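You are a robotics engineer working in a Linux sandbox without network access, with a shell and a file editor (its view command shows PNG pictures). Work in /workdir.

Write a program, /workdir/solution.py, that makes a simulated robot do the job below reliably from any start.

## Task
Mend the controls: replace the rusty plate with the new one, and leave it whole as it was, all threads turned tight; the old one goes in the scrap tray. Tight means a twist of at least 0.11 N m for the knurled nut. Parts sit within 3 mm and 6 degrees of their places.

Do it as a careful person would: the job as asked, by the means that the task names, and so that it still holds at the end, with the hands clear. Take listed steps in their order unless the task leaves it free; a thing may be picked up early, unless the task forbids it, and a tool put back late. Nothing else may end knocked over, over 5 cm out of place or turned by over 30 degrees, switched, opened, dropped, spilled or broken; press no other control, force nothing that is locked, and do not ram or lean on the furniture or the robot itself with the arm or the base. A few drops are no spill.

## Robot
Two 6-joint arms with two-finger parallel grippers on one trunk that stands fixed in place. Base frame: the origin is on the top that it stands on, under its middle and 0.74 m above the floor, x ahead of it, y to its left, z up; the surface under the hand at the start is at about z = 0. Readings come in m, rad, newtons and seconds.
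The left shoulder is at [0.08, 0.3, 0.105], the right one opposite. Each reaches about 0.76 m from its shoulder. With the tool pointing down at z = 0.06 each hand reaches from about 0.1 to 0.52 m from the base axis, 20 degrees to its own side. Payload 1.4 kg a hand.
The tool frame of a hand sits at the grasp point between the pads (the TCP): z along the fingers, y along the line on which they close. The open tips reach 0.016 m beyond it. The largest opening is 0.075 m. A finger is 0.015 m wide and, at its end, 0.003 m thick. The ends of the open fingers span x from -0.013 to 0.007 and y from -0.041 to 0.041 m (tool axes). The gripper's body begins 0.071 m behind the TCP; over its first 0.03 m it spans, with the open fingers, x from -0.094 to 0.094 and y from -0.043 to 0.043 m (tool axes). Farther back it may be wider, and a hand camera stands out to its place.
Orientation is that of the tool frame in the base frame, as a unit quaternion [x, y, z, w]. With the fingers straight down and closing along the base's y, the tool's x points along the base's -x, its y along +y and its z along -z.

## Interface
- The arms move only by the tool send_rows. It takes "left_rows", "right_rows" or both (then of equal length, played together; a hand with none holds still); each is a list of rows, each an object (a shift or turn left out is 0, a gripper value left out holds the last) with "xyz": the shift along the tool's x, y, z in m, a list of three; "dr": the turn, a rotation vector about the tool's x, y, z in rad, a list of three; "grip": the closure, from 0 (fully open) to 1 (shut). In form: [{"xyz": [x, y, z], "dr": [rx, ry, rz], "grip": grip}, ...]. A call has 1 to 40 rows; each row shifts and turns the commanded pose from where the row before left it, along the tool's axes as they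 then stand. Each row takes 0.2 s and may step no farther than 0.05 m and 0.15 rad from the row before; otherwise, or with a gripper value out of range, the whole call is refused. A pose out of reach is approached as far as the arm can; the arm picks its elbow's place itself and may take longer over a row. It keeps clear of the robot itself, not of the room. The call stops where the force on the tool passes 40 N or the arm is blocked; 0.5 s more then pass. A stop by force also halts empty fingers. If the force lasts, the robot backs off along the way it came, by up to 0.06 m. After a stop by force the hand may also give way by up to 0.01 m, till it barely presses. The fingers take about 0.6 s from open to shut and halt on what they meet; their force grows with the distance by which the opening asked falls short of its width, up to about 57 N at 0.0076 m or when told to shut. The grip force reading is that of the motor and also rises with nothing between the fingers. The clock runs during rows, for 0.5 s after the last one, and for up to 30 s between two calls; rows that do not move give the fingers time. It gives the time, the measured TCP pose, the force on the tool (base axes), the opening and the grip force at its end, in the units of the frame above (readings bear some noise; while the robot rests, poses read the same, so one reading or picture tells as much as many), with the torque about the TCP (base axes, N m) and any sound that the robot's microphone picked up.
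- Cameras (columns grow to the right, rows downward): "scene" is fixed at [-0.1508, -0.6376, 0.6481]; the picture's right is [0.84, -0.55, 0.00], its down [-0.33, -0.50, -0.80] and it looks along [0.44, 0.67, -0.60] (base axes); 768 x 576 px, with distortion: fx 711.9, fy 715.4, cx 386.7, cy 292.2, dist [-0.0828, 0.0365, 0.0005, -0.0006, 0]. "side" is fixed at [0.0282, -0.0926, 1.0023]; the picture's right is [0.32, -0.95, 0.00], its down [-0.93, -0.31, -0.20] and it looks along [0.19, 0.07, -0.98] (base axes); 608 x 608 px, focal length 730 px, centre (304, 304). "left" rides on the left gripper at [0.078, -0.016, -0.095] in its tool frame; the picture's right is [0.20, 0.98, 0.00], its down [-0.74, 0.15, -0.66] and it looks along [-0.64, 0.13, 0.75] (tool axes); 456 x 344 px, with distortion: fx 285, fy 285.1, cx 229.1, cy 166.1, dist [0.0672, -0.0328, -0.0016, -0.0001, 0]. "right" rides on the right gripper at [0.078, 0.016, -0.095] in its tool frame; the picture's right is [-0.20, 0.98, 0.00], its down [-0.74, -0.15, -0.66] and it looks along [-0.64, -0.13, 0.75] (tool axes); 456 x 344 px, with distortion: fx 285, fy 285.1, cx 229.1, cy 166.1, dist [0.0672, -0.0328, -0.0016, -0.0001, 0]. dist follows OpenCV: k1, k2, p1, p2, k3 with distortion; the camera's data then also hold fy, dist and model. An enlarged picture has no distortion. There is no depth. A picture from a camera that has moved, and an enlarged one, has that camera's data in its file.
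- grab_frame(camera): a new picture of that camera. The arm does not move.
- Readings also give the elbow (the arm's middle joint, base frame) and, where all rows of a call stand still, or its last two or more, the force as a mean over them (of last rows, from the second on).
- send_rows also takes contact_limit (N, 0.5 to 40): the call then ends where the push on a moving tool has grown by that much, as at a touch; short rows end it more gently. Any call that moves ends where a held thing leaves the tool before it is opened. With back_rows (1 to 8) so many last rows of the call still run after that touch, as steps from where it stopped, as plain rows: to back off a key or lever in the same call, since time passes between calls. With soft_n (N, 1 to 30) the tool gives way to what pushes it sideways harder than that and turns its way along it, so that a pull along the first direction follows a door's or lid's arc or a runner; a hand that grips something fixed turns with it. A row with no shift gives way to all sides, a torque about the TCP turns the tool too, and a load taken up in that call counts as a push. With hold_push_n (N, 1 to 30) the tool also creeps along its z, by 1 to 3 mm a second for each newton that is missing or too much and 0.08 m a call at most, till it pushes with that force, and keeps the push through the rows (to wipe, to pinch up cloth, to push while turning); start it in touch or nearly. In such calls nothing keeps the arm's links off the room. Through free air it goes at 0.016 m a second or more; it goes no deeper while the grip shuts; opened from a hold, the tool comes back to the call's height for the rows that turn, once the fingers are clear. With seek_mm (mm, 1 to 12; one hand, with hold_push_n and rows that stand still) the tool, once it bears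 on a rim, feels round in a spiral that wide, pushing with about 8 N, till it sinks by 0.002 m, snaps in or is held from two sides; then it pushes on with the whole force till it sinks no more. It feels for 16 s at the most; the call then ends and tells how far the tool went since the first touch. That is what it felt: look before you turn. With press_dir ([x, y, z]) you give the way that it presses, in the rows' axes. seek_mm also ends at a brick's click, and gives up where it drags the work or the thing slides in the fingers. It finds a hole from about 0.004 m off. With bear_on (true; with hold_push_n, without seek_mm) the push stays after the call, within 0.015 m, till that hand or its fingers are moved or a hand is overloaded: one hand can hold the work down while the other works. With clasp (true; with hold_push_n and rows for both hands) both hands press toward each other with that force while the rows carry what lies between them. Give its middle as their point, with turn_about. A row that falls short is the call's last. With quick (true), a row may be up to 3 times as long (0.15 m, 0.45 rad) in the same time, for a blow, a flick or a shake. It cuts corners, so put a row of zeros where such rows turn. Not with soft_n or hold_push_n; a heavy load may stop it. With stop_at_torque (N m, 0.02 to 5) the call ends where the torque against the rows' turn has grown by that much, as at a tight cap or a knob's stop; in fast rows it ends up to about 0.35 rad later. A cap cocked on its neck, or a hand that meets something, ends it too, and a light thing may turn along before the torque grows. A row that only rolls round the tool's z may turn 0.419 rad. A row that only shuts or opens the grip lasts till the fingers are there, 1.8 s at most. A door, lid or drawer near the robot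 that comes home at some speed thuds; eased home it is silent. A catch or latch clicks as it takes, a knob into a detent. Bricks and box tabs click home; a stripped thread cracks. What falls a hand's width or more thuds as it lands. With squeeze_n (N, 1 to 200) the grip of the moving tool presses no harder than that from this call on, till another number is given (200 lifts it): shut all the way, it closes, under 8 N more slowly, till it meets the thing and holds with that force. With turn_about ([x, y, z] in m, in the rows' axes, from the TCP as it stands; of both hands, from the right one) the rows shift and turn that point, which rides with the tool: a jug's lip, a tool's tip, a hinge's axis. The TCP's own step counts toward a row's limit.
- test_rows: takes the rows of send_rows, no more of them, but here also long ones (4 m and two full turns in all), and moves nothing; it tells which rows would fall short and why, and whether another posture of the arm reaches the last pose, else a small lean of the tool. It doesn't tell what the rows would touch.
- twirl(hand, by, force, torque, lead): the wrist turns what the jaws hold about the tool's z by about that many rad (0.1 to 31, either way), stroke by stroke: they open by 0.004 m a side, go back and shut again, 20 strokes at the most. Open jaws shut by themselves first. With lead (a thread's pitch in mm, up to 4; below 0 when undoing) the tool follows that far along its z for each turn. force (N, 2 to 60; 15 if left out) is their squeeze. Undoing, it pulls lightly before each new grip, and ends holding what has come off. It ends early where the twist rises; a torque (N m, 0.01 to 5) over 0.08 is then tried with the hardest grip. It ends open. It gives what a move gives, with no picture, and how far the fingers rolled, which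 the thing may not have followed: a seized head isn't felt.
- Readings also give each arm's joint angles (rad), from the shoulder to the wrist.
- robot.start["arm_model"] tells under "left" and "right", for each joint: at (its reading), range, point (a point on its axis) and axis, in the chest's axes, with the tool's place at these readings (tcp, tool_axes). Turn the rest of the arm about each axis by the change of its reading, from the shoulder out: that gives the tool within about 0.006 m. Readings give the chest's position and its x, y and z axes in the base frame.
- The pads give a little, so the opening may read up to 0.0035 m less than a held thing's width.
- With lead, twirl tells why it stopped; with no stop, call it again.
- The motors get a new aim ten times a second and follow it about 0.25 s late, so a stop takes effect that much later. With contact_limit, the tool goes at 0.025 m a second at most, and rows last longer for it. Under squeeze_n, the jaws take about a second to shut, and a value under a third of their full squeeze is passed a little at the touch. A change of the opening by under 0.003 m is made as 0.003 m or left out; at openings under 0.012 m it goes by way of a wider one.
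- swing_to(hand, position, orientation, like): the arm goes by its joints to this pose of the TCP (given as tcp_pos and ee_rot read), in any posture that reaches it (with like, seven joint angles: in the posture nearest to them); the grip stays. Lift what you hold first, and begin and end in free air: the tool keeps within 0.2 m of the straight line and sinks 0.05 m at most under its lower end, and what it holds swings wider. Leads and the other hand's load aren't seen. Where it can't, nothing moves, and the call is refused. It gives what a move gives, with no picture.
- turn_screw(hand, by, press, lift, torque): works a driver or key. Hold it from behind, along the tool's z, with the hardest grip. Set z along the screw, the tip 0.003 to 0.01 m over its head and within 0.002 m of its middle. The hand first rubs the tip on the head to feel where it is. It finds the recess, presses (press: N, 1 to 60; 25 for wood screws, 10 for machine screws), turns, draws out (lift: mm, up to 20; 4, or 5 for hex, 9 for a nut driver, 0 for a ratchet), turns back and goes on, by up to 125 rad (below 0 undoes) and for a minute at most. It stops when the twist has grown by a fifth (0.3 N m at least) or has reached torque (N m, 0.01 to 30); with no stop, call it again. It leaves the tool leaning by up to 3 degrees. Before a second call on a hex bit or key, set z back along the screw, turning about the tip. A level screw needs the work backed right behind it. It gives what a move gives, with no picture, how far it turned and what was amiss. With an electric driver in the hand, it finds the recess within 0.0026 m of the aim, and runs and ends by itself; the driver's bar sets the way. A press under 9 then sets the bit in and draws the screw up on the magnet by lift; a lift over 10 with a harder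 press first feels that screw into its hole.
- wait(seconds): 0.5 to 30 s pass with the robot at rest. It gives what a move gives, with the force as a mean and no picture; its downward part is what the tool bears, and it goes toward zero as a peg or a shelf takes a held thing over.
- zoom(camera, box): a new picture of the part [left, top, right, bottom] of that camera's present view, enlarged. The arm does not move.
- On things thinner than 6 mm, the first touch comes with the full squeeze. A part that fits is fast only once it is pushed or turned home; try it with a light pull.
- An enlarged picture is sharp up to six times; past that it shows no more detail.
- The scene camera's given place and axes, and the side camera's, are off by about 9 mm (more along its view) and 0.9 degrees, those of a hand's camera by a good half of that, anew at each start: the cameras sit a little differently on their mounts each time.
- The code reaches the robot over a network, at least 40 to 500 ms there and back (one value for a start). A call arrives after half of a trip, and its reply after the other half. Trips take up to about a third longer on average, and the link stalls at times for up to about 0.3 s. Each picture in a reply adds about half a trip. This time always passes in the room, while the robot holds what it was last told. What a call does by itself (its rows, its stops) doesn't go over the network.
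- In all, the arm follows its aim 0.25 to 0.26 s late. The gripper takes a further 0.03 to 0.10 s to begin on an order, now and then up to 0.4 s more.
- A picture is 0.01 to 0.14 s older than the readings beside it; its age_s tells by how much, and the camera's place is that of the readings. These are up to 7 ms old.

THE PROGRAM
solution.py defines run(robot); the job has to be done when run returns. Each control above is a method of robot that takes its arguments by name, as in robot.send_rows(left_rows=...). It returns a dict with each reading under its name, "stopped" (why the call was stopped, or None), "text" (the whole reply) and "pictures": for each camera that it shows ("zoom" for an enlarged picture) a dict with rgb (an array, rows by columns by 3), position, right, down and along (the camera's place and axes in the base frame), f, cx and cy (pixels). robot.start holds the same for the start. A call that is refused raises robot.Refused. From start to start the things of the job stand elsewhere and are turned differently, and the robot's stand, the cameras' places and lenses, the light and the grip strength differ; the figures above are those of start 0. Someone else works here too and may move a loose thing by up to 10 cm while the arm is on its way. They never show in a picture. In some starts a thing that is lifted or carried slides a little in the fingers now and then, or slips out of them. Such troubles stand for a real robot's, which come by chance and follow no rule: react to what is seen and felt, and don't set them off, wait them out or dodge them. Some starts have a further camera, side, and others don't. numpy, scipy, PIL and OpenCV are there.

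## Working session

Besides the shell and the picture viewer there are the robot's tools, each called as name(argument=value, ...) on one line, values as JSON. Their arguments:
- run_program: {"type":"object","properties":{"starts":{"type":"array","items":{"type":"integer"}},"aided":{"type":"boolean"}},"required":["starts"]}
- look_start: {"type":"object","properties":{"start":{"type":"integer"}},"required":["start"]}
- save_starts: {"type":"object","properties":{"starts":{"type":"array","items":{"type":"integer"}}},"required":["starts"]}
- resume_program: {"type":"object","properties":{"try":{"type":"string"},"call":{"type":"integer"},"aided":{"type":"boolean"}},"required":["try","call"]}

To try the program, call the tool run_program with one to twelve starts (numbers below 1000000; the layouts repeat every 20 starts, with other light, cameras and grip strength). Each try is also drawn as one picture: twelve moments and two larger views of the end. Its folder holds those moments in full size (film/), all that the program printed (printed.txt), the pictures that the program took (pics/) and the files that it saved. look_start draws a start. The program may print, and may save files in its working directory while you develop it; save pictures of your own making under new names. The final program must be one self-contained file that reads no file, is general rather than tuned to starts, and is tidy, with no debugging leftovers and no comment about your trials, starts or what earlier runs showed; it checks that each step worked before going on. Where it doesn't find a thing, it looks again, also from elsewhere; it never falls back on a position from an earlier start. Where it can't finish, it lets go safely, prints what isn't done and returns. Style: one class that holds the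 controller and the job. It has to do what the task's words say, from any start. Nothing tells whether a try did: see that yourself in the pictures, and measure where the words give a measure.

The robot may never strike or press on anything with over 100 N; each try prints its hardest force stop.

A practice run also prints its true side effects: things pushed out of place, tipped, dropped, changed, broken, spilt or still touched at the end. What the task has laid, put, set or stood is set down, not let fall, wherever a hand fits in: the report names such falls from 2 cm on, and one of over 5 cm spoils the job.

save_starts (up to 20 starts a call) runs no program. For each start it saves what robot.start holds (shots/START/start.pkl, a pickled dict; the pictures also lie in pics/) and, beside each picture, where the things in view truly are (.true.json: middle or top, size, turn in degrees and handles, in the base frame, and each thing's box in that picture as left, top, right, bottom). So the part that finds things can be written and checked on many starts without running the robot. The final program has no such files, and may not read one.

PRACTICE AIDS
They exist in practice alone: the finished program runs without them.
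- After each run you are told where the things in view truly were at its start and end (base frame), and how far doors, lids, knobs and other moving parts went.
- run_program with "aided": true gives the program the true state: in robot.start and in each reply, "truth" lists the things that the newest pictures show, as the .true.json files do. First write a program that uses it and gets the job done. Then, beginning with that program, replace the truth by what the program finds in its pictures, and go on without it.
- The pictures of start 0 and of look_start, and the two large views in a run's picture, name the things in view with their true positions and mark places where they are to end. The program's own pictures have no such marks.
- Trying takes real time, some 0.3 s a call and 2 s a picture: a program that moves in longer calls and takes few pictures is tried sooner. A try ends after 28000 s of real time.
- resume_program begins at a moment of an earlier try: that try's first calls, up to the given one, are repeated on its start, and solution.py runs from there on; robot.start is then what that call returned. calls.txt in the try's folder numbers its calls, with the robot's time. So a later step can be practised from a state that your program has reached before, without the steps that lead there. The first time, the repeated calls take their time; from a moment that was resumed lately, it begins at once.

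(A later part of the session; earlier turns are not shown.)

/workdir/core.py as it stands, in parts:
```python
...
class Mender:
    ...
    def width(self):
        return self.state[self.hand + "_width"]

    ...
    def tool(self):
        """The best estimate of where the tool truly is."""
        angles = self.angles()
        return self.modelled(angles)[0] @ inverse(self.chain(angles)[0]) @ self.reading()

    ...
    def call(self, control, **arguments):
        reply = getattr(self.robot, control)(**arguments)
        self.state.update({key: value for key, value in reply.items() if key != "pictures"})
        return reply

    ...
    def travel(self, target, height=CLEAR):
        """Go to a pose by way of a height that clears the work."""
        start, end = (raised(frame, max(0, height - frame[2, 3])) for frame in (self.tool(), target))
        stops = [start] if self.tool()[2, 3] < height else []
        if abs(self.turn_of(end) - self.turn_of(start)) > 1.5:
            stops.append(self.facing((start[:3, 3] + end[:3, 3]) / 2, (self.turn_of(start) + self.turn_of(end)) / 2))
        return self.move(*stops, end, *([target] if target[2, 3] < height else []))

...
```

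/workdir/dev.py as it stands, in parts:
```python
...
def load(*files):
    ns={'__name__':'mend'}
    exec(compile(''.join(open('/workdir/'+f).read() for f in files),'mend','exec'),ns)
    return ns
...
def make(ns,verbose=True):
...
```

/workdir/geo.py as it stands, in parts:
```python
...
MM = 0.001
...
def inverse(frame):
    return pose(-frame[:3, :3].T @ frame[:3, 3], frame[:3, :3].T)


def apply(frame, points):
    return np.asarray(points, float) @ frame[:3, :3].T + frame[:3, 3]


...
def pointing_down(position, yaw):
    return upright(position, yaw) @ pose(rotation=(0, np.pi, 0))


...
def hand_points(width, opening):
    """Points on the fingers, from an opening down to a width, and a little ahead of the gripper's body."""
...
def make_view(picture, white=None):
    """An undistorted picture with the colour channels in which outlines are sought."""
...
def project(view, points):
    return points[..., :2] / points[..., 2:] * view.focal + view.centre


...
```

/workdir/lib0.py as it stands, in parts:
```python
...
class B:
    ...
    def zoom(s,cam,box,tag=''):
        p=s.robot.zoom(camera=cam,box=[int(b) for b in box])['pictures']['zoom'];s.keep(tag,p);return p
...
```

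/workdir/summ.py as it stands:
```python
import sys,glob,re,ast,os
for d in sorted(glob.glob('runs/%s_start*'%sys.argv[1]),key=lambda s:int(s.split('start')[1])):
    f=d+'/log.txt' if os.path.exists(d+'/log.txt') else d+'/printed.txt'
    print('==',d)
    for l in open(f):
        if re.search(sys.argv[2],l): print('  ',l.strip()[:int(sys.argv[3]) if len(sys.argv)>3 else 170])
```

```bash
cd /workdir && python3 summ.py 027 "tightened|started|height on post|STEP (fit|reti)|pushed|plate foot" 120 | sed 's/ lean.*yaw/ yaw/' | cut -c1-110 | awk '/start0|start5/{p=0} /start2|start19/{p=1} p' | head -100
```

```text
== runs/027_start2
   [320] STEP fit_plate new 1 R t 607 tcp [  -8.9 -250.5  133.1] yaw 26.8 F [-2.2, 0.3, -2.8] Tz 0.04 w 75
   [354] plate foot 42.5 L t 654 tcp [-0.8  0.6 52.6] yaw -90.1 F [-0.2, -2.5, 3.0] Tz 0.0 w 33.4 31.9
   [359] height on post [-0.3   0.64  1.12] L t 658 tcp [-0.8  0.8 77.8] yaw -90.1 F [-0.2, -0.6, -1.7] Tz -
   [359] STEP fit_nut nut0 L t 658 tcp [-0.8  0.8 77.8] yaw -90.1 F [-0.2, -0.6, -1.7] Tz -0.02 w 52.4 0.0
   [403] started L t 720 tcp [ 1.3 47.4 63.4] yaw -148.7 F [0.8, -2.3, 5.8] Tz 0.07 w 14.7 32.4
   [430] tightened [0.19 0.24 0.23] L t 812 tcp [ 0.2 47.5 60.2] yaw -66.9 F [-0.3, -0.3, -0.2] Tz 0.3 w 1
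   [434] tightened [0.25 0.26 0.13] L t 819 tcp [ 0.7 47.2 60.2] yaw -67.3 F [0.5, -1.7, 1.3] Tz 0.2 w 14.
   [438] tightened [0.35 0.24 0.31] L t 826 tcp [ 1.2 47.4 60.2] yaw -65.9 F [1.6, 0.3, 0.1] Tz 0.38 w 14.
   [442] STEP fit_nut nut1 L t 829 tcp [-0.1 49.  84.3] yaw -67.1 F [0.1, -1.2, -3.0] Tz 0.03 w 29.4 0.1
   [466] started L t 861 tcp [ 1.3 -0.6 63.4] yaw -155.7 F [3.0, -4.7, 3.9] Tz 0.09 w 14.5 32.0
   [490] tightened [0.31 0.14 0.27] L t 950 tcp [-0.1  0.1 60.2] yaw -73.3 F [-2.8, 1.1, -0.3] Tz 0.33 w 1
   [494] tightened [0.35 0.18 0.31] L t 957 tcp [-0.7  0.8 60.5] yaw -73.3 F [3.6, -4.2, 1.2] Tz 0.37 w 14
   [498] tightened [0.2  0.21 0.35] L t 964 tcp [ 0.   0.1 60.3] yaw -72.9 F [2.8, -3.2, 1.6] Tz 0.41 w 14
   [502] STEP fit_nut nut2 L t 966 tcp [ 1.3  2.7 87.1] yaw -74.2 F [-2.8, 3.1, -3.6] Tz -0.02 w 29.7 0.1
   [598] started L t 1136 tcp [  0.8 -49.   63.6] yaw -160.5 F [2.3, -4.3, 3.9] Tz 0.06 w 14.5 32.6
   [622] tightened [0.4  0.17 0.34] L t 1224 tcp [ -0.5 -50.1  61.3] yaw -78.0 F [1.9, -3.1, 1.2] Tz 0.4 w
   [626] tightened [0.24 0.19 0.35] L t 1232 tcp [ -0.8 -49.8  60.8] yaw -77.9 F [2.8, -4.3, 0.9] Tz 0.41 
   [631] tightened [0.1  0.21 0.24] L t 1240 tcp [ -0.2 -49.   60.2] yaw -78.5 F [3.2, -6.9, 3.0] Tz 0.3 w
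   [635] STEP retighten nut0 L t 1242 tcp [  0.5 -46.4  86. ] yaw -79.7 F [-1.4, 1.8, -2.1] Tz -0.04 w 30.
   [649] tightened [0.15 0.21 0.39] L t 1262 tcp [-0.5 46.8 61.1] yaw -66.5 F [-2.7, 2.6, 0.4] Tz 0.46 w 1
   [653] tightened [0.25 0.2  0.31] L t 1269 tcp [ 0.  45.7 61.3] yaw -66.4 F [0.6, -1.5, -0.8] Tz 0.38 w 
   [656] STEP retighten nut1 L t 1272 tcp [-0.3 46.1 87.1] yaw -69.1 F [-2.7, 3.9, -2.7] Tz -0.08 w 29.7 0
   [669] tightened [0.25 0.29 0.17] L t 1289 tcp [ 0.2 -1.7 60.4] yaw -73.9 F [4.5, -5.7, 1.0] Tz 0.23 w 1
   [673] tightened [0.33 0.15 0.23] L t 1296 tcp [-0.2 -1.3 60.8] yaw -73.6 F [2.2, -2.9, 1.0] Tz 0.29 w 1
   [676] STEP retighten nut2 L t 1299 tcp [ 1.4  0.5 86.6] yaw -75.4 F [0.2, 0.6, -2.5] Tz -0.04 w 29.7 0.
   [688] tightened [0.12 0.19 0.26] L t 1316 tcp [  0.1 -48.1  60.1] yaw -78.6 F [0.3, 0.7, 0.8] Tz 0.32 w
   [692] tightened [0.14 0.29 0.34] L t 1323 tcp [  0.2 -48.6  60.8] yaw -78.2 F [4.4, -6.7, 1.8] Tz 0.4 w
   [695] STEP fit_knob knob0 L t 1326 tcp [  2.7 -48.6  86.1] yaw -80.4 F [-3.6, 5.7, -2.8] Tz -0.03 w 29.
   [714] pushed 42.5 False L t 1352 tcp [-0.8 48.1 58.5] yaw -40.7 F [3.2, -1.7, 17.3] Tz 0.06 w 17.7 43.3
   [719] height on post [-0.74  0.24  2.91] L t 1356 tcp [ 0.1 48.8 87.6] yaw -40.6 F [-1.4, 1.3, -1.9] Tz -
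   [719] STEP fit_knob knob1 L t 1356 tcp [ 0.1 48.8 87.6] yaw -40.6 F [-1.4, 1.3, -1.9] Tz -0.01 w 37.7 0.1
   [743] pushed 51.0 True L t 1386 tcp [ 2.1 -1.5 68.4] yaw -47.2 F [3.4, -2.4, 12.4] Tz 0.02 w 17.7 43.0
   [748] height on post [-0.7   0.5   1.22] L t 1390 tcp [ 1.5 -1.6 92.7] yaw -47.2 F [-1.3, 0.1, -1.4] Tz
   [748] STEP fit_knob knob2 L t 1390 tcp [ 1.5 -1.6 92.7] yaw -47.2 F [-1.3, 0.1, -1.4] Tz 0.01 w 37.7 0.
   [767] pushed 52.0 True L t 1415 tcp [ -0.6 -47.3  67.3] yaw -52.4 F [2.3, -3.1, 10.1] Tz -0.05 w 17.9 4
   [772] height on post [-0.79  0.6   1.31] L t 1419 tcp [ -1.2 -46.   95.2] yaw -52.4 F [0.5, 0.3, -3.6] 
== runs/027_start19
   [323] STEP fit_plate new 1 R t 550 tcp [   2.7 -262.2  133.2] yaw 14.4 F [-0.7, -0.2, -0.8] Tz 0.06 w 7
   [374] plate foot 42.4 L t 611 tcp [-1.7 -0.7 52.6] yaw -90.0 F [0.7, -0.5, 1.3] Tz -0.05 w 32.8 34.9
   [379] height on post [-0.74  1.01  1.39] L t 614 tcp [-2.8  1.8 80.6] yaw -90.1 F [-0.4, -0.5, -1.1] Tz -
   [379] STEP fit_nut nut0 L t 614 tcp [-2.8  1.8 80.6] yaw -90.1 F [-0.4, -0.5, -1.1] Tz -0.02 w 51.8 0.2
   [400] started L t 639 tcp [ 1.5 47.6 63.4] yaw -165.8 F [1.3, -1.8, 3.2] Tz 0.08 w 14.6 31.1
   [425] tightened [0.28 0.22 0.28] L t 725 tcp [-0.2 46.9 59.9] yaw -82.8 F [1.3, -1.9, 2.3] Tz 0.35 w 14
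   [429] tightened [0.22 0.38 0.32] L t 732 tcp [ 0.7 47.1 60.3] yaw -82.7 F [1.0, -2.6, 0.2] Tz 0.38 w 14
   [433] tightened [0.34 0.22 0.34] L t 738 tcp [ 0.9 48.3 60.5] yaw -82.1 F [1.2, -1.5, 1.4] Tz 0.4 w 14.
   [437] STEP fit_nut nut1 L t 741 tcp [ 0.2 48.7 88.6] yaw -83.7 F [1.9, -2.5, -0.1] Tz -0.11 w 29.7 0.0
   [508] started L t 822 tcp [ 1.3 -0.  59.7] yaw -170.5 F [-0.1, 0.7, 0.2] Tz 0.06 w 14.6 31.4
   [631] started L t 1126 tcp [ 0.4 -0.3 60.2] yaw -169.9 F [0.2, -3.2, 1.1] Tz 0.08 w 14.6 31.5
   [751] started L t 1429 tcp [ 0.5 -0.5 63.9] yaw -170.5 F [1.0, -1.2, 3.0] Tz 0.05 w 14.8 35.7
   [779] tightened [0.38 0.24 0.18] L t 1517 tcp [-0.  -0.4 61. ] yaw -87.9 F [1.2, -2.8, 2.1] Tz 0.25 w 1
   [783] tightened [0.32 0.22 0.21] L t 1524 tcp [-0.5  0.9 60.9] yaw -88.2 F [-1.9, 4.2, 0.2] Tz 0.29 w 1
   [787] tightened [0.34 0.3  0.2 ] L t 1531 tcp [-0.3 -0.2 61.6] yaw -87.9 F [-1.9, 2.7, -0.9] Tz 0.28 w 
   [791] height on post [ 0.63 -1.4  -2.18] L t 1533 tcp [-0.4  1.6 87.2] yaw -89.3 F [-0.3, 0.5, -1.4] Tz
   [791] STEP fit_nut nut2 L t 1533 tcp [-0.4  1.6 87.2] yaw -89.3 F [-0.3, 0.5, -1.4] Tz 0.01 w 29.7 0.1
   [862] started R t 1626 tcp [ -0.2 -47.4  64.8] yaw -53.5 F [1.4, 2.5, 3.4] Tz 0.07 w 14.6 31.0
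   [889] tightened [0.42 0.26 0.23] R t 1713 tcp [ -1.4 -49.2  60.7] yaw 29.6 F [-0.8, -2.2, 1.7] Tz 0.28 w 
   [894] tightened [0.38 0.32 0.34] R t 1721 tcp [ -1.8 -49.3  60.7] yaw 29.3 F [1.3, 0.8, 3.6] Tz 0.4 w 1
   [898] tightened [0.16 0.38 0.26] R t 1727 tcp [ -1.8 -48.9  61. ] yaw 29.1 F [0.0, -0.1, 0.7] Tz 0.31 w
   [902] STEP retighten nut2 R t 1730 tcp [ -3.5 -50.3  85.7] yaw 27.9 F [0.1, -0.6, -1.1] Tz -0.03 w 30.5
   [915] tightened [0.16 0.4  0.26] R t 1745 tcp [ -0.7 -49.3  60.8] yaw 29.0 F [1.7, 0.7, 4.9] Tz 0.32 w 
   [919] tightened [0.23 0.44 0.24] R t 1752 tcp [ -0.6 -49.1  61.4] yaw 29.1 F [1.3, 1.8, 1.3] Tz 0.3 w 1
   [922] STEP retighten nut1 R t 1754 tcp [ -2.8 -49.6  88.9] yaw 27.3 F [-0.7, 0.1, -0.9] Tz 0.0 w 30.5 0
   [934] tightened [0.03 0.1  0.16] L t 1773 tcp [ 0.6  1.7 60.3] yaw -88.1 F [3.4, -4.1, 3.4] Tz 0.23 w 1
   [938] tightened [0.3  0.28 0.16] L t 1780 tcp [ 0.6 -0.2 60.2] yaw -87.9 F [-0.9, 1.0, -0.3] Tz 0.23 w 
   [941] STEP retighten nut0 L t 1782 tcp [ 0.5 -0.4 83.3] yaw -89.2 F [-0.6, 0.7, -1.7] Tz -0.02 w 30.5 0
   [954] tightened [0.22 0.26 0.3 ] L t 1797 tcp [-0.  48.1 60.9] yaw -83.0 F [0.9, -1.8, 0.8] Tz 0.37 w 1
   [958] tightened [0.16 0.36 0.22] L t 1803 tcp [ 0.1 48.5 60.7] yaw -83.4 F [-0.6, 1.3, -0.5] Tz 0.28 w 
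   [961] STEP fit_knob knob0 L t 1806 tcp [-1.2 49.9 87.2] yaw -84.5 F [-0.1, 1.5, -1.6] Tz -0.01 w 30.5 0.2
   [985] pushed 43.7 True L t 1833 tcp [-0.2 49.2 60.7] yaw -57.5 F [2.0, -3.5, 17.4] Tz 0.02 w 17.9 41.5
   [990] height on post [-0.5   0.57  1.17] L t 1836 tcp [-1.5 50.5 88.7] yaw -57.8 F [-4.7, 3.8, -2.7] Tz
   [990] STEP fit_knob knob1 L t 1836 tcp [-1.5 50.5 88.7] yaw -57.8 F [-4.7, 3.8, -2.7] Tz 0.07 w 38.1 0.
   [1012] pushed 58.0 True L t 1860 tcp [ 0.  -0.1 74.8] yaw -62.1 F [1.9, -3.0, 16.8] Tz 0.0 w 17.9 41.5
   [1017] height on post [-0.72  0.84  1.59] L t 1864 tcp [-1.4  1.3 94.7] yaw -62.4 F [-0.5, -0.2, -2.8] Tz 0
   [1017] STEP fit_knob knob2 L t 1864 tcp [-1.4  1.3 94.7] yaw -62.4 F [-0.5, -0.2, -2.8] Tz 0.04 w 37.8 0.0
   [1039] pushed 51.8 True R t 1893 tcp [ -0.5 -49.   67.9] yaw 54.7 F [3.4, 4.0, 11.2] Tz 0.04 w 17.9 40.6
   [1044] height on post [-1.03 -0.8   1.96] R t 1896 tcp [ -0.6 -48.3  94.6] yaw 54.8 F [0.8, 2.0, -2.7] Tz
```

```bash
cd /workdir && cat > nutyaw.py <<'EOF'
import sys,glob,pickle,numpy as np
d=sys.argv[1];lo=int(sys.argv[2]) if len(sys.argv)>2 else 0
last=None
for f in sorted(glob.glob('runs/%s/lk/*.pkl'%d)):
    n=int(f[-8:-4])
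    if n<lo: continue
    T=pickle.load(open(f,'rb'))['truth'] or []
    cur=[(round(t['centre'][1]*1e3),round(t['centre'][2]*1e3),t['yaw'],t.get('tilt')) for t in T if 'nut' in t['name'] and t['centre'][2]>0.04]
    if cur!=last: print(n,cur)
    last=cur
EOF
python3 nutyaw.py 027_start19 400 | tail -32; python3 nutyaw.py 027_start2 400 | tail -22
```

```text
436 [(78, 47, -118.0, 0)]
471 [(78, 47, -117.0, 0)]
473 [(78, 47, -117.0, 0), (25, 53, 28.0, 177)]
481 [(78, 47, -117.0, 0)]
493 [(78, 47, -117.0, 0), (30, 75, 41.0, 179)]
496 [(78, 47, -117.0, 0), (31, 70, 42.0, 178)]
556 [(79, 47, -117.0, 0), (30, 47, -127.0, 180)]
595 [(79, 47, -116.0, 0), (32, 76, 67.0, 179)]
597 [(79, 47, -116.0, 0), (33, 76, -55.0, 179)]
605 [(79, 47, -116.0, 0)]
618 [(79, 47, -116.0, 0), (31, 73, -43.0, 179)]
621 [(79, 47, -116.0, 0), (31, 70, -43.0, 179)]
677 [(79, 47, -115.0, 0), (30, 47, 165.0, 180)]
714 [(79, 47, -115.0, 0), (33, 76, 32.0, 179)]
719 [(79, 47, -115.0, 0)]
737 [(79, 47, -115.0, 0), (31, 74, 152.0, 0)]
740 [(79, 47, -115.0, 0), (30, 71, 152.0, 1)]
790 [(79, 47, -115.0, 0), (31, 47, 97.0, 0)]
802 [(79, 47, -115.0, 0), (31, 47, 97.0, 0), (-17, 75, 18.0, 0)]
805 [(79, 47, -115.0, 0), (31, 47, 97.0, 0), (-17, 70, 17.0, 1)]
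814 [(79, 47, -115.0, 0), (31, 47, 97.0, 0), (-17, 52, 17.0, 0)]
829 [(79, 47, -115.0, 0), (31, 47, 97.0, 0), (-18, 69, 14.0, 1)]
831 [(79, 47, -115.0, 0), (31, 47, 97.0, 0), (-20, 77, 27.0, 1)]
837 [(79, 47, -115.0, 0), (31, 47, 97.0, 0)]
847 [(79, 47, -115.0, 0), (31, 47, 97.0, 0), (-19, 75, 13.0, 1)]
851 [(79, 47, -115.0, 0), (31, 47, 97.0, 0), (-16, 70, 13.0, 1)]
901 [(79, 47, -114.0, 0), (31, 47, 97.0, 0), (-17, 47, -107.0, 0)]
922 [(78, 47, -114.0, 0), (30, 47, 97.0, 0), (-18, 47, -107.0, 0)]
941 [(78, 47, -114.0, 0), (30, 47, 16.0, 0), (-18, 47, -107.0, 0)]
961 [(78, 47, -129.0, 0), (30, 47, 16.0, 0), (-18, 47, -107.0, 0)]
441 [(129, 47, -45.0, 0)]
452 [(129, 47, -45.0, 0), (82, 74, 23.0, 1)]
455 [(129, 47, -45.0, 0), (80, 71, 23.0, 1)]
501 [(129, 47, -45.0, 0), (81, 47, -79.0, 0)]
515 [(129, 47, -45.0, 0), (81, 47, -79.0, 0), (33, 74, -8.0, 1)]
518 [(129, 47, -45.0, 0), (81, 47, -79.0, 0), (31, 70, -8.0, 1)]
564 [(129, 47, -45.0, 0), (81, 47, -79.0, 0), (29, 68, -7.0, 0)]
566 [(129, 47, -45.0, 0), (81, 47, -79.0, 0), (30, 77, -18.0, 1)]
574 [(129, 47, -45.0, 0), (81, 47, -79.0, 0)]
584 [(129, 47, -45.0, 0), (81, 47, -79.0, 0), (31, 76, -9.0, 1)]
585 [(129, 47, -45.0, 0), (81, 47, -79.0, 0), (32, 76, -9.0, 1)]
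587 [(129, 47, -45.0, 0), (81, 47, -79.0, 0), (32, 69, -8.0, 2)]
634 [(129, 47, -45.0, 0), (81, 47, -78.0, 0), (33, 47, -94.0, 0)]
656 [(129, 47, -45.0, 0), (81, 47, -78.0, 0), (33, 47, -93.0, 0)]
676 [(129, 47, -45.0, 0), (81, 47, -104.0, 0), (33, 47, -94.0, 0)]
695 [(128, 47, -45.0, 0), (80, 47, -104.0, 0), (33, 47, -120.0, 0)]
718 [(128, 47, -44.0, 0), (80, 47, -104.0, 0), (33, 47, -120.0, 0)]
```

```bash
cd /workdir && sed -n '/INJECTED knob R t 48/,/\[258\]/p' runs/027_start0/log.txt | grep -v "fit jig\|CHECKP" | sed 's/sigma \[[^]]*\]//' | cut -c1-170 | head -120
```

```text
[31] INJECTED knob R t 48 tcp [ 0.3 48.4 75.2] lean [0. 0.] yaw 59.8 F [-1.0, -2.0, -1.1] Tz -0.03 w 26.9 0.1
   [33] fit held share 0.61 n 68  at [-2.32 44.96 57.75]
   [34] send_rows says: heard: pop
[35] bare: shown 1.00 odd 0.000 light -0.03 R t 52 tcp [76.  46.7 98.6] lean [0.1 0.2] yaw 50.3 F [-7.3, -8.4, -4.3] Tz 0.06 w 17.9 44.9
[40] setting down R t 59 tcp [82.  52.4 22.1] lean [0.2 0.7] yaw 50.0 F [-0.3, 1.1, 5.3] Tz 0.0 w 17.9 45.0
   [43] fit knob share 0.72 n 76  at [80.39 50.72  0.4 ]
[43] STEP take_off knob1 R t 62 tcp [80.5 47.5 38.5] lean [-0.6 -0.6] yaw 49.7 F [-3.8, -5.6, -1.7] Tz 0.03 w 37.9 0.0
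   NEWLY [('dome knob', [0.312, 0.034, 0.009], -99.0, 0), ('carton', [0.067, 0.61, 0.011], 0.0, 0), ('shipping box right back ear', [0.211, 0.72, 0.002], None, None), ('s
[51] took R t 73 tcp [ 0.5 -0.5 68.4] lean [ 0.3 -0.4] yaw 55.4 F [0.8, 0.2, 1.6] Tz 0.03 w 18.0 43.7
   [52] send_rows says: heard: pop
   [53] fit held share 0.95 n 83  at [ 1.37 -0.71 70.52]
[55] bare: shown 1.00 odd 0.000 light 0.00 R t 77 tcp [79.3 -0.6 93.2] lean [0.2 0. ] yaw 45.2 F [-4.8, -4.4, -3.2] Tz -0.03 w 17.9 43.9
[58] setting down R t 82 tcp [78.5 -0.2 15.9] lean [ 0.  -0.3] yaw 44.9 F [-0.9, 0.1, 2.4] Tz 0.0 w 17.9 44.1
   [61] fit knob share 0.76 n 81  at [77.15 -0.23  0.69]
[61] STEP take_off knob2 R t 86 tcp [78.6 -2.4 39.9] lean [ 0.1 -1.2] yaw 44.9 F [1.4, 1.2, -1.0] Tz 0.01 w 37.9 0.0
   NEWLY [('dome knob', [0.311, -0.019, 0.009], -101.0, 0)]
[70] took R t 98 tcp [  0.4 -46.7  70. ] lean [0.4 0.4] yaw 49.7 F [-2.3, -4.6, -0.3] Tz 0.03 w 17.8 43.0
   [71] send_rows says: heard: pop
   [72] fit held share 0.97 n 91  at [ -0.48 -48.26  73.29]
[74] INJECTED knob R t 103 tcp [ 58.9 -48.9  97.3] lean [0.7 1. ] yaw 41.5 F [-1.9, -1.6, -1.1] Tz 0.0 w 26.6 0.0
[75] TROUBLE slipped knob R t 105 tcp [ 59.  -48.6  97.3] lean [0.7 0.9] yaw 41.5 F [-2.2, -1.7, -1.0] Tz 0.0 w 0.0 39.9
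   NEWLY [('dome knob', [0.425, -0.051, 0.01], -87.0, 90)]
[75] AGAIN take_off 0 R t 105 tcp [ 59.  -48.6  97.3] lean [0.7 0.9] yaw 41.5 F [-2.2, -1.7, -1.0] Tz 0.0 w 0.0 39.9
   [80] fit knob share 0.66 n 65  at [185.49 -31.05   8.22]
   [82] fit knob share 0.73 n 90  at [201.94 -32.65   8.05]
   [84] fit knob share 0.79 n 117  at [202.71 -30.64   9.12]
[84] FOUND after 9 calls knob [193. -31.   9.] tilt 90 yaw 179 | true ([193.0, -31.0, 10.0], 90, -87.0)
   [87] fit knob share 0.57 n 62  at [202.68 -31.97   9.15]
   [91] fit knob share 0.38 n 51  at [202.33 -31.65   8.92]
[91] AGAIN take_off 1 R t 129 tcp [189.8 -32.   17.5] lean [28.6 -0.2] yaw -0.4 F [1.0, 1.0, 1.0] Tz 0.01 w 37.8 0.1
   [96] fit knob share 0.68 n 72  at [201.12 -31.38   7.73]
   [98] fit knob share 0.74 n 92  at [202.47 -32.11   8.41]
   [100] fit knob share 0.77 n 113  at [202.96 -31.43   9.01]
[100] FOUND after 9 calls knob [193. -31.   9.] tilt 90 yaw 179 | true ([193.0, -31.0, 10.0], 90, -87.0)
   [103] fit knob share 0.63 n 67  at [203.69 -32.03   8.67]
   [106] fit knob share 0.39 n 52  at [202.63 -31.66   8.9 ]
[106] AGAIN take_off 2 R t 155 tcp [189.6 -34.5  16.8] lean [28.6 -0.3] yaw -0.7 F [2.8, 2.5, 2.6] Tz -0.02 w 37.8 0.1
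   [111] fit knob share 0.64 n 68  at [183.76 -32.9    7.85]
   [113] fit knob share 0.68 n 85  at [186.41 -31.86   8.78]
   [115] fit knob share 0.59 n 86  at [186.74 -30.22   9.97]
[115] FOUND after 9 calls knob [196. -30.   9.] tilt 90 yaw -1 | true ([193.0, -31.0, 10.0], 90, -87.0)
   [118] fit knob share 0.63 n 70  at [185.31 -32.9    9.17]
   [123] fit knob share 0.60 n 87  at [185.34 -32.99   9.21]
[129] taking R t 190 tcp [194.7 -34.   15.3] lean [-2.7 -0.3] yaw -0.4 F [-2.7, -0.9, 0.6] Tz 0.11 w 38.4 0.5
[130] took R t 192 tcp [195.6 -33.4  15.4] lean [-2.5 -0.2] yaw -0.5 F [3.3, 3.4, 2.7] Tz 0.05 w 18.0 42.5
[131] AGAIN take_off 3 R t 194 tcp [197.  -37.2  33.4] lean [-2.7 -1.5] yaw -0.8 F [-12.8, -6.4, -2.3] Tz 0.03 w 18.0 42.1
   [132] fit held share 1.00 n 84  at [187.54 -37.15  28.06]
[134] bare: shown 1.00 odd 0.000 light 0.05 R t 197 tcp [ 81.8 -50.8  87. ] lean [-0.6 -1.7] yaw 37.4 F [4.1, 2.5, 0.6] Tz -0.03 w 17.9 41.7
[137] setting down R t 204 tcp [ 78.9 -54.7  17.1] lean [15.1 25.1] yaw 60.2 F [-0.8, -0.5, 6.7] Tz 0.04 w 17.9 41.8
   [144] fit knob share 0.85 n 111  at [ 97.84 -49.73   9.22]
   [146] fit knob share 0.86 n 118  at [ 97.77 -48.64  10.26]
   [148] fit knob share 0.83 n 114  at [ 99.03 -49.27  11.28]
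[148] FOUND after 9 calls knob [ 93. -56.   9.] tilt 90 yaw -131 | true ([94.0, -55.0, 9.0], 90, -41.0)
   [151] fit knob share 0.68 n 72  at [ 99.67 -49.1    9.05]
   [155] fit knob share 0.65 n 87  at [ 99.72 -48.48   9.14]
[157] taking R t 233 tcp [ 89.8 -59.1  16.7] lean [19.9 22.9] yaw 49.0 F [-2.7, -3.6, 4.5] Tz 0.07 w 37.8 0.0
[158] took R t 235 tcp [ 91.  -58.1  17.1] lean [20.1 22.9] yaw 48.9 F [-0.2, -0.3, 3.6] Tz 0.03 w 17.9 43.9
[159] AGAIN take_off 4 R t 237 tcp [ 90.2 -59.9  33.6] lean [19.8 22.4] yaw 48.8 F [0.5, 0.1, -2.4] Tz 0.03 w 17.9 44.6
   [160] fit held share 0.81 n 72  at [ 98.89 -49.74  26.  ]
[162] bare: shown 1.00 odd 0.000 light 0.05 R t 240 tcp [ 78.4 -49.1  90.9] lean [-0.3 -0.1] yaw 38.2 F [-5.8, -5.6, -3.0] Tz 0.0 w 17.9 43.5
[167] setting down R t 250 tcp [ 76.3 -43.5  39. ] lean [  7.8 -29. ] yaw 106.0 F [-1.3, -2.8, 32.0] Tz -0.27 w 17.9 43.9
   [174] fit knob share 0.23 n 31  at [ 23.93 -59.95  53.27]
   [175] fit knob share 0.21 n 23  at [228.03  -1.47  10.53]
   [176] fit knob share 0.21 n 23  at [229.79   5.33   9.48]
   [177] fit knob share 0.21 n 22  at [229.47  60.17   9.68]
   [178] fit knob share 0.23 n 32  at [ 229.58 -158.52   10.09]
   [179] STOPPED send_rows: stopped in row 4 (right hand): the force on the tool passed its limit at 40 N (the readings are from after the stop); the commanded pose is no
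   [179] send_rows says: stops so far: 1, the hardest at 40 N | stopped in row 4 (right hand): the force on the tool passed its limit at 40 N (the readings are from after
   [181] fit knob share 0.20 n 25  at [220.55   8.4   10.74]
   [182] fit knob share 0.21 n 26  at [222.51  -9.15   9.93]
   [183] fit knob share 0.20 n 25  at [220.35  12.44  10.78]
   [184] send_rows says: stops so far: 1, the hardest at 40 N
   [186] fit knob share 0.44 n 57  at [68.08  4.12 29.61]
   [187] fit knob share 0.22 n 29  at [  34.67 -122.32    9.44]
   [188] fit knob share 0.18 n 14  at [ 318.53 -161.57   15.85]
   [189] fit knob share 0.34 n 27  at [ 328.78 -145.8    10.15]
   [190] fit knob share 0.21 n 31  at [  -8.58 -132.5    11.61]
   [191] fit knob share 0.19 n 14  at [ -33.67 -180.13   13.65]
   [192] fit knob share 0.19 n 14  at [ 319.07 -192.54   15.69]
   [193] fit knob share 0.42 n 36  at [295.35  66.01  10.36]
   [194] send_rows says: stops so far: 1, the hardest at 40 N
   [196] fit knob share 0.38 n 47  at [67.97 42.23 34.59]
   [197] fit knob share 0.52 n 66  at [68.86 -1.38 27.71]
   [198] fit knob share 0.30 n 36  at [-35.27 132.72  17.68]
   [199] fit knob share 0.23 n 24  at [354.33 -75.71  13.07]
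   [200] fit knob share 0.00 n 0  at [ 10.19 162.41  16.38]
   [201] fit knob share 0.23 n 17  at [327.96 176.01  19.33]
   [202] fit knob share 0.18 n 22  at [ 37.37 230.55  16.15]
   [203] fit knob share 0.38 n 30  at [310.18 104.29   8.66]
   [204] send_rows says: stops so far: 1, the hardest at 40 N
   [206] fit knob share 0.23 n 25  at [ 316.07 -196.03   17.11]
   [207] fit knob share 0.11 n 16  at [ 4.63 18.36 45.59]
   [208] fit knob share 0.29 n 24  at [298.81  75.95   7.19]
   [209] fit knob share 0.28 n 35  at [ 240.68 -191.47   18.36]
   [210] fit knob share 0.32 n 25  at [322.8   54.35  18.08]
   [211] fit knob share 0.38 n 30  at [310.81  96.25   1.65]
   [212] send_rows says: stops so far: 1, the hardest at 40 N
   [214] fit knob share 0.47 n 67  at [52.1  -4.75 21.65]
   [215] send_rows says: stops so far: 1, the hardest at 40 N
   [216] fit knob share 0.12 n 17  at [56.81  2.19 17.19]
   [217] send_rows says: stops so far: 1, the hardest at 40 N
   [219] fit knob share 0.29 n 33  at [51.11  2.03  8.64]
   [220] fit knob share 0.23 n 31  at [ 26.08 -73.74  53.9 ]
   [221] fit knob share 0.07 n 9  at [-11.22 -61.5   42.41]
   [222] fit knob share 0.17 n 25  at [  36.55 -124.72   17.  ]
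   [223] fit knob share 0.17 n 16  at [-4.12  9.54 40.62]
   [224] send_rows says: stops so far: 1, the hardest at 40 N
   [225] send_rows says: stops so far: 1, the hardest at 40 N
   [227] send_rows says: stops so far: 1, the hardest at 40 N
   [229] send_rows says: stops so far: 1, the hardest at 40 N
   [231] send_rows says: stops so far: 1, the hardest at 40 N
   [233] send_rows says: stops so far: 1, the hardest at 40 N
   [235] fit knob share 0.36 n 27  at [320.48  10.2    9.88]
   [236] fit knob share 0.32 n 25  at [304.11  51.67   6.11]
   [237] send_rows says: stops so far: 1, the hardest at 40 N
   [238] send_rows says: stops so far: 1, the hardest at 40 N
   [240] fit knob share 0.67 n 85  at [69.78 41.4  33.08]
   [241] send_rows says: stops so far: 1, the hardest at 40 N
   [242] fit knob share 0.65 n 81  at [68.08 53.31 28.51]
   [243] send_rows says: stops so far: 1, the hardest at 40 N
```

```bash
cd /workdir && sed -n '165,182p' runs/027_start0/calls.txt | cut -c1-200; ls runs/027_start0/film; ls runs/027_start0/pics | sed -n '55,75p' | tr '\n' ' '; python3 - <<'EOF'
import pickle,glob,numpy as np
for n in (162,173,174,180,185):
    for f in glob.glob('runs/027_start0/lk/%04d.pkl'%n):
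        d=pickle.load(open(f,'rb'));s=d['st']['state']
        print(n,s['right_tcp_pos'],s['right_joint angles'],s['right_elbow'],[(t['name'],t['centre'],t.get('tilt')) for t in d['truth'] if 'knob' in t['name'] or 'leaf' in t['name']])
print(d['st']['model']['right']['range'])
EOF
```

```text
165 247.2 s send_rows
166 248.5 s send_rows
167 249.6 s send_rows
168 250.9 s send_rows
169 252.4 s send_rows
170 253.8 s send_rows
171 255.5 s send_rows
172 258.6 s send_rows
173 259.0 s grab_frame
174 259.6 s zoom
175 260.8 s zoom
176 261.8 s zoom
177 262.8 s zoom
178 263.8 s zoom
179 266.1 s send_rows
180 266.5 s grab_frame
181 267.2 s zoom
182 268.1 s zoom
00_0s.png
01_29s.png
02_52s.png
03_81s.png
04_103s.png
05_132s.png
06_165s.png
07_208s.png
08_259s.png
09_345s.png
10_430s.png
11_496s.png
096_right.json 096_right.png 098_zoom.json 098_zoom.png 100_zoom.json 100_zoom.png 103_zoom.json 103_zoom.png 107_zoom.json 107_zoom.png 111_zoom.json 111_zoom.png 116_right.json 116_right.png 117_zoom.json 117_zoom.png 120_zoom.json 120_zoom.png 122_zoom.json 122_zoom.png 126_zoom.json 162 [0.3104, -0.0693, 0.0922] [0.74, 0.45, 0.0, 1.405, 1.299, 1.592, 0.113] [0.1589, -0.209, 0.3429] [('dome knob', [0.312, 0.034, 0.009], 0), ('dome knob', [0.311, -0.019, 0.009], 0), ('dome knob', [0.311, -0.068, 0.082], 58), ('control leaflet', [0.585, -0.064, 0.133], 0)]
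173 [0.2903, -0.0793, 0.0756] [0.771, 0.4, 0.0, 1.548, 1.236, 1.62, 0.127] [0.1481, -0.215, 0.3478] [('dome knob', [0.312, 0.034, 0.009], 0), ('dome knob', [0.311, -0.018, 0.009], 0), ('dome knob', [0.291, -0.023, 0.01], 141), ('control leaflet', [0.585, -0.064, 0.133], 0)]
174 [0.2903, -0.0793, 0.0756] [0.771, 0.4, 0.0, 1.548, 1.236, 1.62, 0.127] [0.1481, -0.215, 0.3478] [('dome knob', [0.312, 0.034, 0.009], 0), ('dome knob', [0.311, -0.018, 0.009], 0), ('dome knob', [0.291, -0.023, 0.01], 141), ('control leaflet', [0.585, -0.064, 0.133], 0)]
180 [0.2909, -0.079, 0.046] [0.777, 0.438, 0.0, 1.616, 1.145, 1.632, 0.136] [0.1541, -0.2082, 0.3441] [('dome knob', [0.312, 0.034, 0.009], 0), ('dome knob', [0.311, -0.018, 0.009], 0), ('dome knob', [0.291, -0.023, 0.01], 141), ('control leaflet', [0.585, -0.064, 0.133], 0)]
185 [0.2901, -0.0513, 0.1341] [0.714, 0.305, 0.0, 1.433, 1.407, 1.599, 1.258] [0.135, -0.235, 0.3569] [('dome knob', [0.312, 0.034, 0.009], 0), ('dome knob', [0.311, -0.018, 0.009], 0), ('dome knob', [0.291, -0.023, 0.01], 141), ('control leaflet', [0.585, -0.064, 0.133], 0)]
[[-2.58309, 3.01942], [-1.53589, 2.05949], [0.0, 0.0], [0.03491, 3.05433], [-1.53589, 1.53589], [0.03491, 3.10669], [-2.05949, 2.05949]]
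```

```bash
cd /workdir && python3 - <<'EOF'
import cv2
a=cv2.imread('runs/027_start0/film/08_259s.png');b=cv2.imread('runs/027_start0/film/07_208s.png');print(a.shape)
import numpy as np
cv2.imwrite('v/a.png',np.hstack([a,b]))
EOF
```

```text
(400, 640, 3)
```

View /workdir/v/a.png

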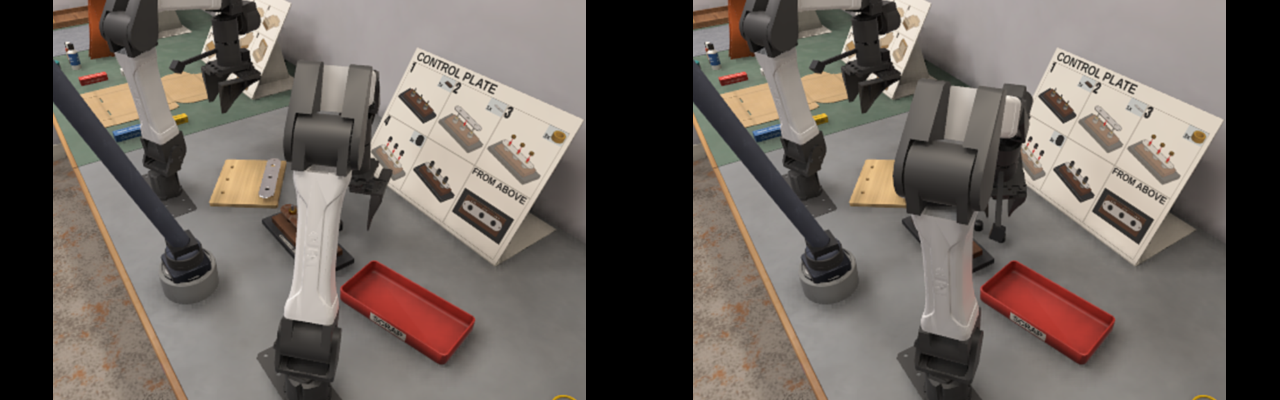

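```bash
cd /workdir && cat > solution.py <<'EOF'
import sys; sys.path.insert(0,'/workdir')
import dev, numpy as np, cv2, pickle
ns=dev.load('geo.py','core.py','job.py');globals().update({k:v for k,v in ns.items() if k[0]!='_'})
def run(robot):
    m=dev.make(ns)(robot);m.hand='right'
    for i,yaw in enumerate((-0.58,-0.58+np.pi/2)):
        m.travel(pointing_down((0.27,-0.40,0.10),yaw));m.call('wait',seconds=1)
        v=make_view(robot.grab_frame(camera='scene')['pictures']['scene'])
        u=project(v,apply(inverse(v.camera)@m.tool(),(0,0,-0.06)))
        p=robot.zoom(camera='scene',box=[int(u[0]-140),int(u[1]-105),int(u[0]+140),int(u[1]+105)])['pictures']['zoom']
        pickle.dump((p,m.tool(),m.width()),open('hand%d.pkl'%i,'wb'))
EOF
```

```text
(no output)
```

run_program(starts=[0], aided=true)

```text
start 0: the program crashed; ended at 5 s after 4 calls; force stops 0; side effects: none; picture: runs/028_start0/film.png
truly, at the start (base frame, m): new plate middle [0.272, 0.197, 0.02], turned -127.0 degrees; knurled nut middle [0.232, 0.028, 0.047], turned -90.0 degrees; dome knob middle [0.232, 0.028, 0.062], turned -90.0 degrees; knurled nut middle [0.232, -0.02, 0.047], turned -90.0 degrees; dome knob middle [0.232, -0.02, 0.062], turned -90.0 degrees; knurled nut middle [0.232, -0.068, 0.047], turned -90.0 degrees; dome knob middle [0.232, -0.068, 0.062], turned -90.0 degrees; rusty plate middle [0.232, -0.02, 0.043], turned -90.0 degrees; scrap tray top [0.274, -0.266, 0.004], turned -75.0 degrees; scrap tray middle [0.274, -0.266, 0.014], turned -75.0 degrees; control parts board middle [0.233, 0.225, 0.01], turned -127.0 degrees; control leaflet middle [0.535, -0.07, 0.133], turned -85.0 degrees; yellow patch lead middle [0.353, -0.566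, 0.003]; control jig middle [0.232, -0.02, 0.032], turned -90.0 degrees
truly, at the end (base frame, m): new plate middle [0.272, 0.197, 0.02], turned -127.0 degrees; knurled nut middle [0.232, 0.028, 0.047], turned -90.0 degrees; dome knob middle [0.232, 0.028, 0.062], turned -90.0 degrees; dome knob middle [0.232, -0.02, 0.062], turned -90.0 degrees; dome knob middle [0.232, -0.068, 0.062], turned -90.0 degrees; rusty plate middle [0.232, -0.02, 0.043], turned -90.0 degrees; scrap tray top [0.274, -0.266, 0.004], turned -75.0 degrees; scrap tray middle [0.274, -0.266, 0.014], turned -75.0 degrees; blue patch lead middle [0.271, -0.566, 0.003]; control parts board middle [0.233, 0.225, 0.01], turned -127.0 degrees; yellow patch lead middle [0.353, -0.566, 0.003]; red patch lead middle [0.189, -0.567, 0.003]; blue plug middle [0.291, -0.65, 0.006], turned 87.0 degrees; blue plug middle [0.251, -0.65, 0.006], turned 125.0 degrees; control jig middle [0.232, -0.02, 0.032], turned -90.0 degrees; control leaflet middle [0.535, -0.07, 0.133], turned -85.0 degrees
Traceback (most recent call last):
  File "solution.py", line 10, in run
    p=robot.zoom(camera='scene',box=[int(u[0]-140),int(u[1]-105),int(u[0]+140),int(u[1]+105)])['pictures']['zoom']
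      ~~~~~~~~~~^^^^^^^^^^^^^^^^^^^^^^^^^^^^^^^^^^^^^^^^^^^^^^^^^^^^^^^^^^^^^^^^^^^^^^^^^^^^^^
Refused: 776 is not a number from 0 to 768
```

```bash
cd /workdir && sed -i 's/(0.27,-0.40,0.10)/(0.30,-0.27,0.10)/; s/    p=robot.zoom/    u=np.clip(u,(140,105),(628,471));p=robot.zoom/' solution.py
```

```text
(no output)
```

run_program(starts=[0], aided=true)

```text
start 0: the program ran to its end; ended at 12 s after 8 calls; force stops 0; side effects: none; picture: runs/029_start0/film.png
truly, at the start (base frame, m): new plate middle [0.272, 0.197, 0.02], turned -127.0 degrees; knurled nut middle [0.232, 0.028, 0.047], turned -90.0 degrees; dome knob middle [0.232, 0.028, 0.062], turned -90.0 degrees; knurled nut middle [0.232, -0.02, 0.047], turned -90.0 degrees; dome knob middle [0.232, -0.02, 0.062], turned -90.0 degrees; knurled nut middle [0.232, -0.068, 0.047], turned -90.0 degrees; dome knob middle [0.232, -0.068, 0.062], turned -90.0 degrees; rusty plate middle [0.232, -0.02, 0.043], turned -90.0 degrees; scrap tray top [0.274, -0.266, 0.004], turned -75.0 degrees; scrap tray middle [0.274, -0.266, 0.014], turned -75.0 degrees; control parts board middle [0.233, 0.225, 0.01], turned -127.0 degrees; control leaflet middle [0.535, -0.07, 0.133], turned -85.0 degrees; yellow patch lead middle [0.353, -0.566, 0.003]; control jig middle [0.232, -0.02, 0.032], turned -90.0 degrees
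truly, at the end (base frame, m): new plate middle [0.272, 0.197, 0.02], turned -127.0 degrees; dome knob middle [0.232, 0.028, 0.062], turned -90.0 degrees; dome knob middle [0.232, -0.02, 0.062], turned -90.0 degrees; knurled nut middle [0.232, -0.068, 0.047], turned -90.0 degrees; dome knob middle [0.232, -0.068, 0.062], turned -90.0 degrees; rusty plate middle [0.232, -0.02, 0.043], turned -90.0 degrees; scrap tray top [0.274, -0.266, 0.004], turned -75.0 degrees; scrap tray middle [0.274, -0.266, 0.014], turned -75.0 degrees; control parts board middle [0.233, 0.225, 0.01], turned -127.0 degrees; control jig middle [0.232, -0.02, 0.032], turned -90.0 degrees; control leaflet middle [0.535, -0.07, 0.133], turned -85.0 degrees; yellow patch lead middle [0.353, -0.566, 0.003]
```

```bash
cd /workdir && cat > t21.py <<'EOF'
import dev,pickle,cv2,numpy as np
ns=dev.load('geo.py','core.py','job.py');globals().update({k:v for k,v in ns.items() if k[0]!='_'})
out=[]
for i in range(2):
    p,T,w=pickle.load(open('runs/029_start0/hand%d.pkl'%i,'rb'));v=make_view(p);im=v.rgb[...,::-1].copy()
    im=(255*(im/255.)**0.6).astype(np.uint8)
    F=inverse(v.camera)@T
    for u in project(v,apply(F,hand_points(w,w))): cv2.circle(im,(int(u[0]),int(u[1])),1,(0,255,0),-1)
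    B=np.array([(-94,-43,-71),(94,-43,-71),(94,43,-71),(-94,43,-71)])*MM
    cv2.polylines(im,[project(v,apply(F,B)).astype(np.int32)],True,(0,0,255),1)
    out.append(im)
cv2.imwrite('v/a.png',np.hstack(out));print(im.shape)
EOF
python3 t21.py
```

```text
(576, 768, 3)
```

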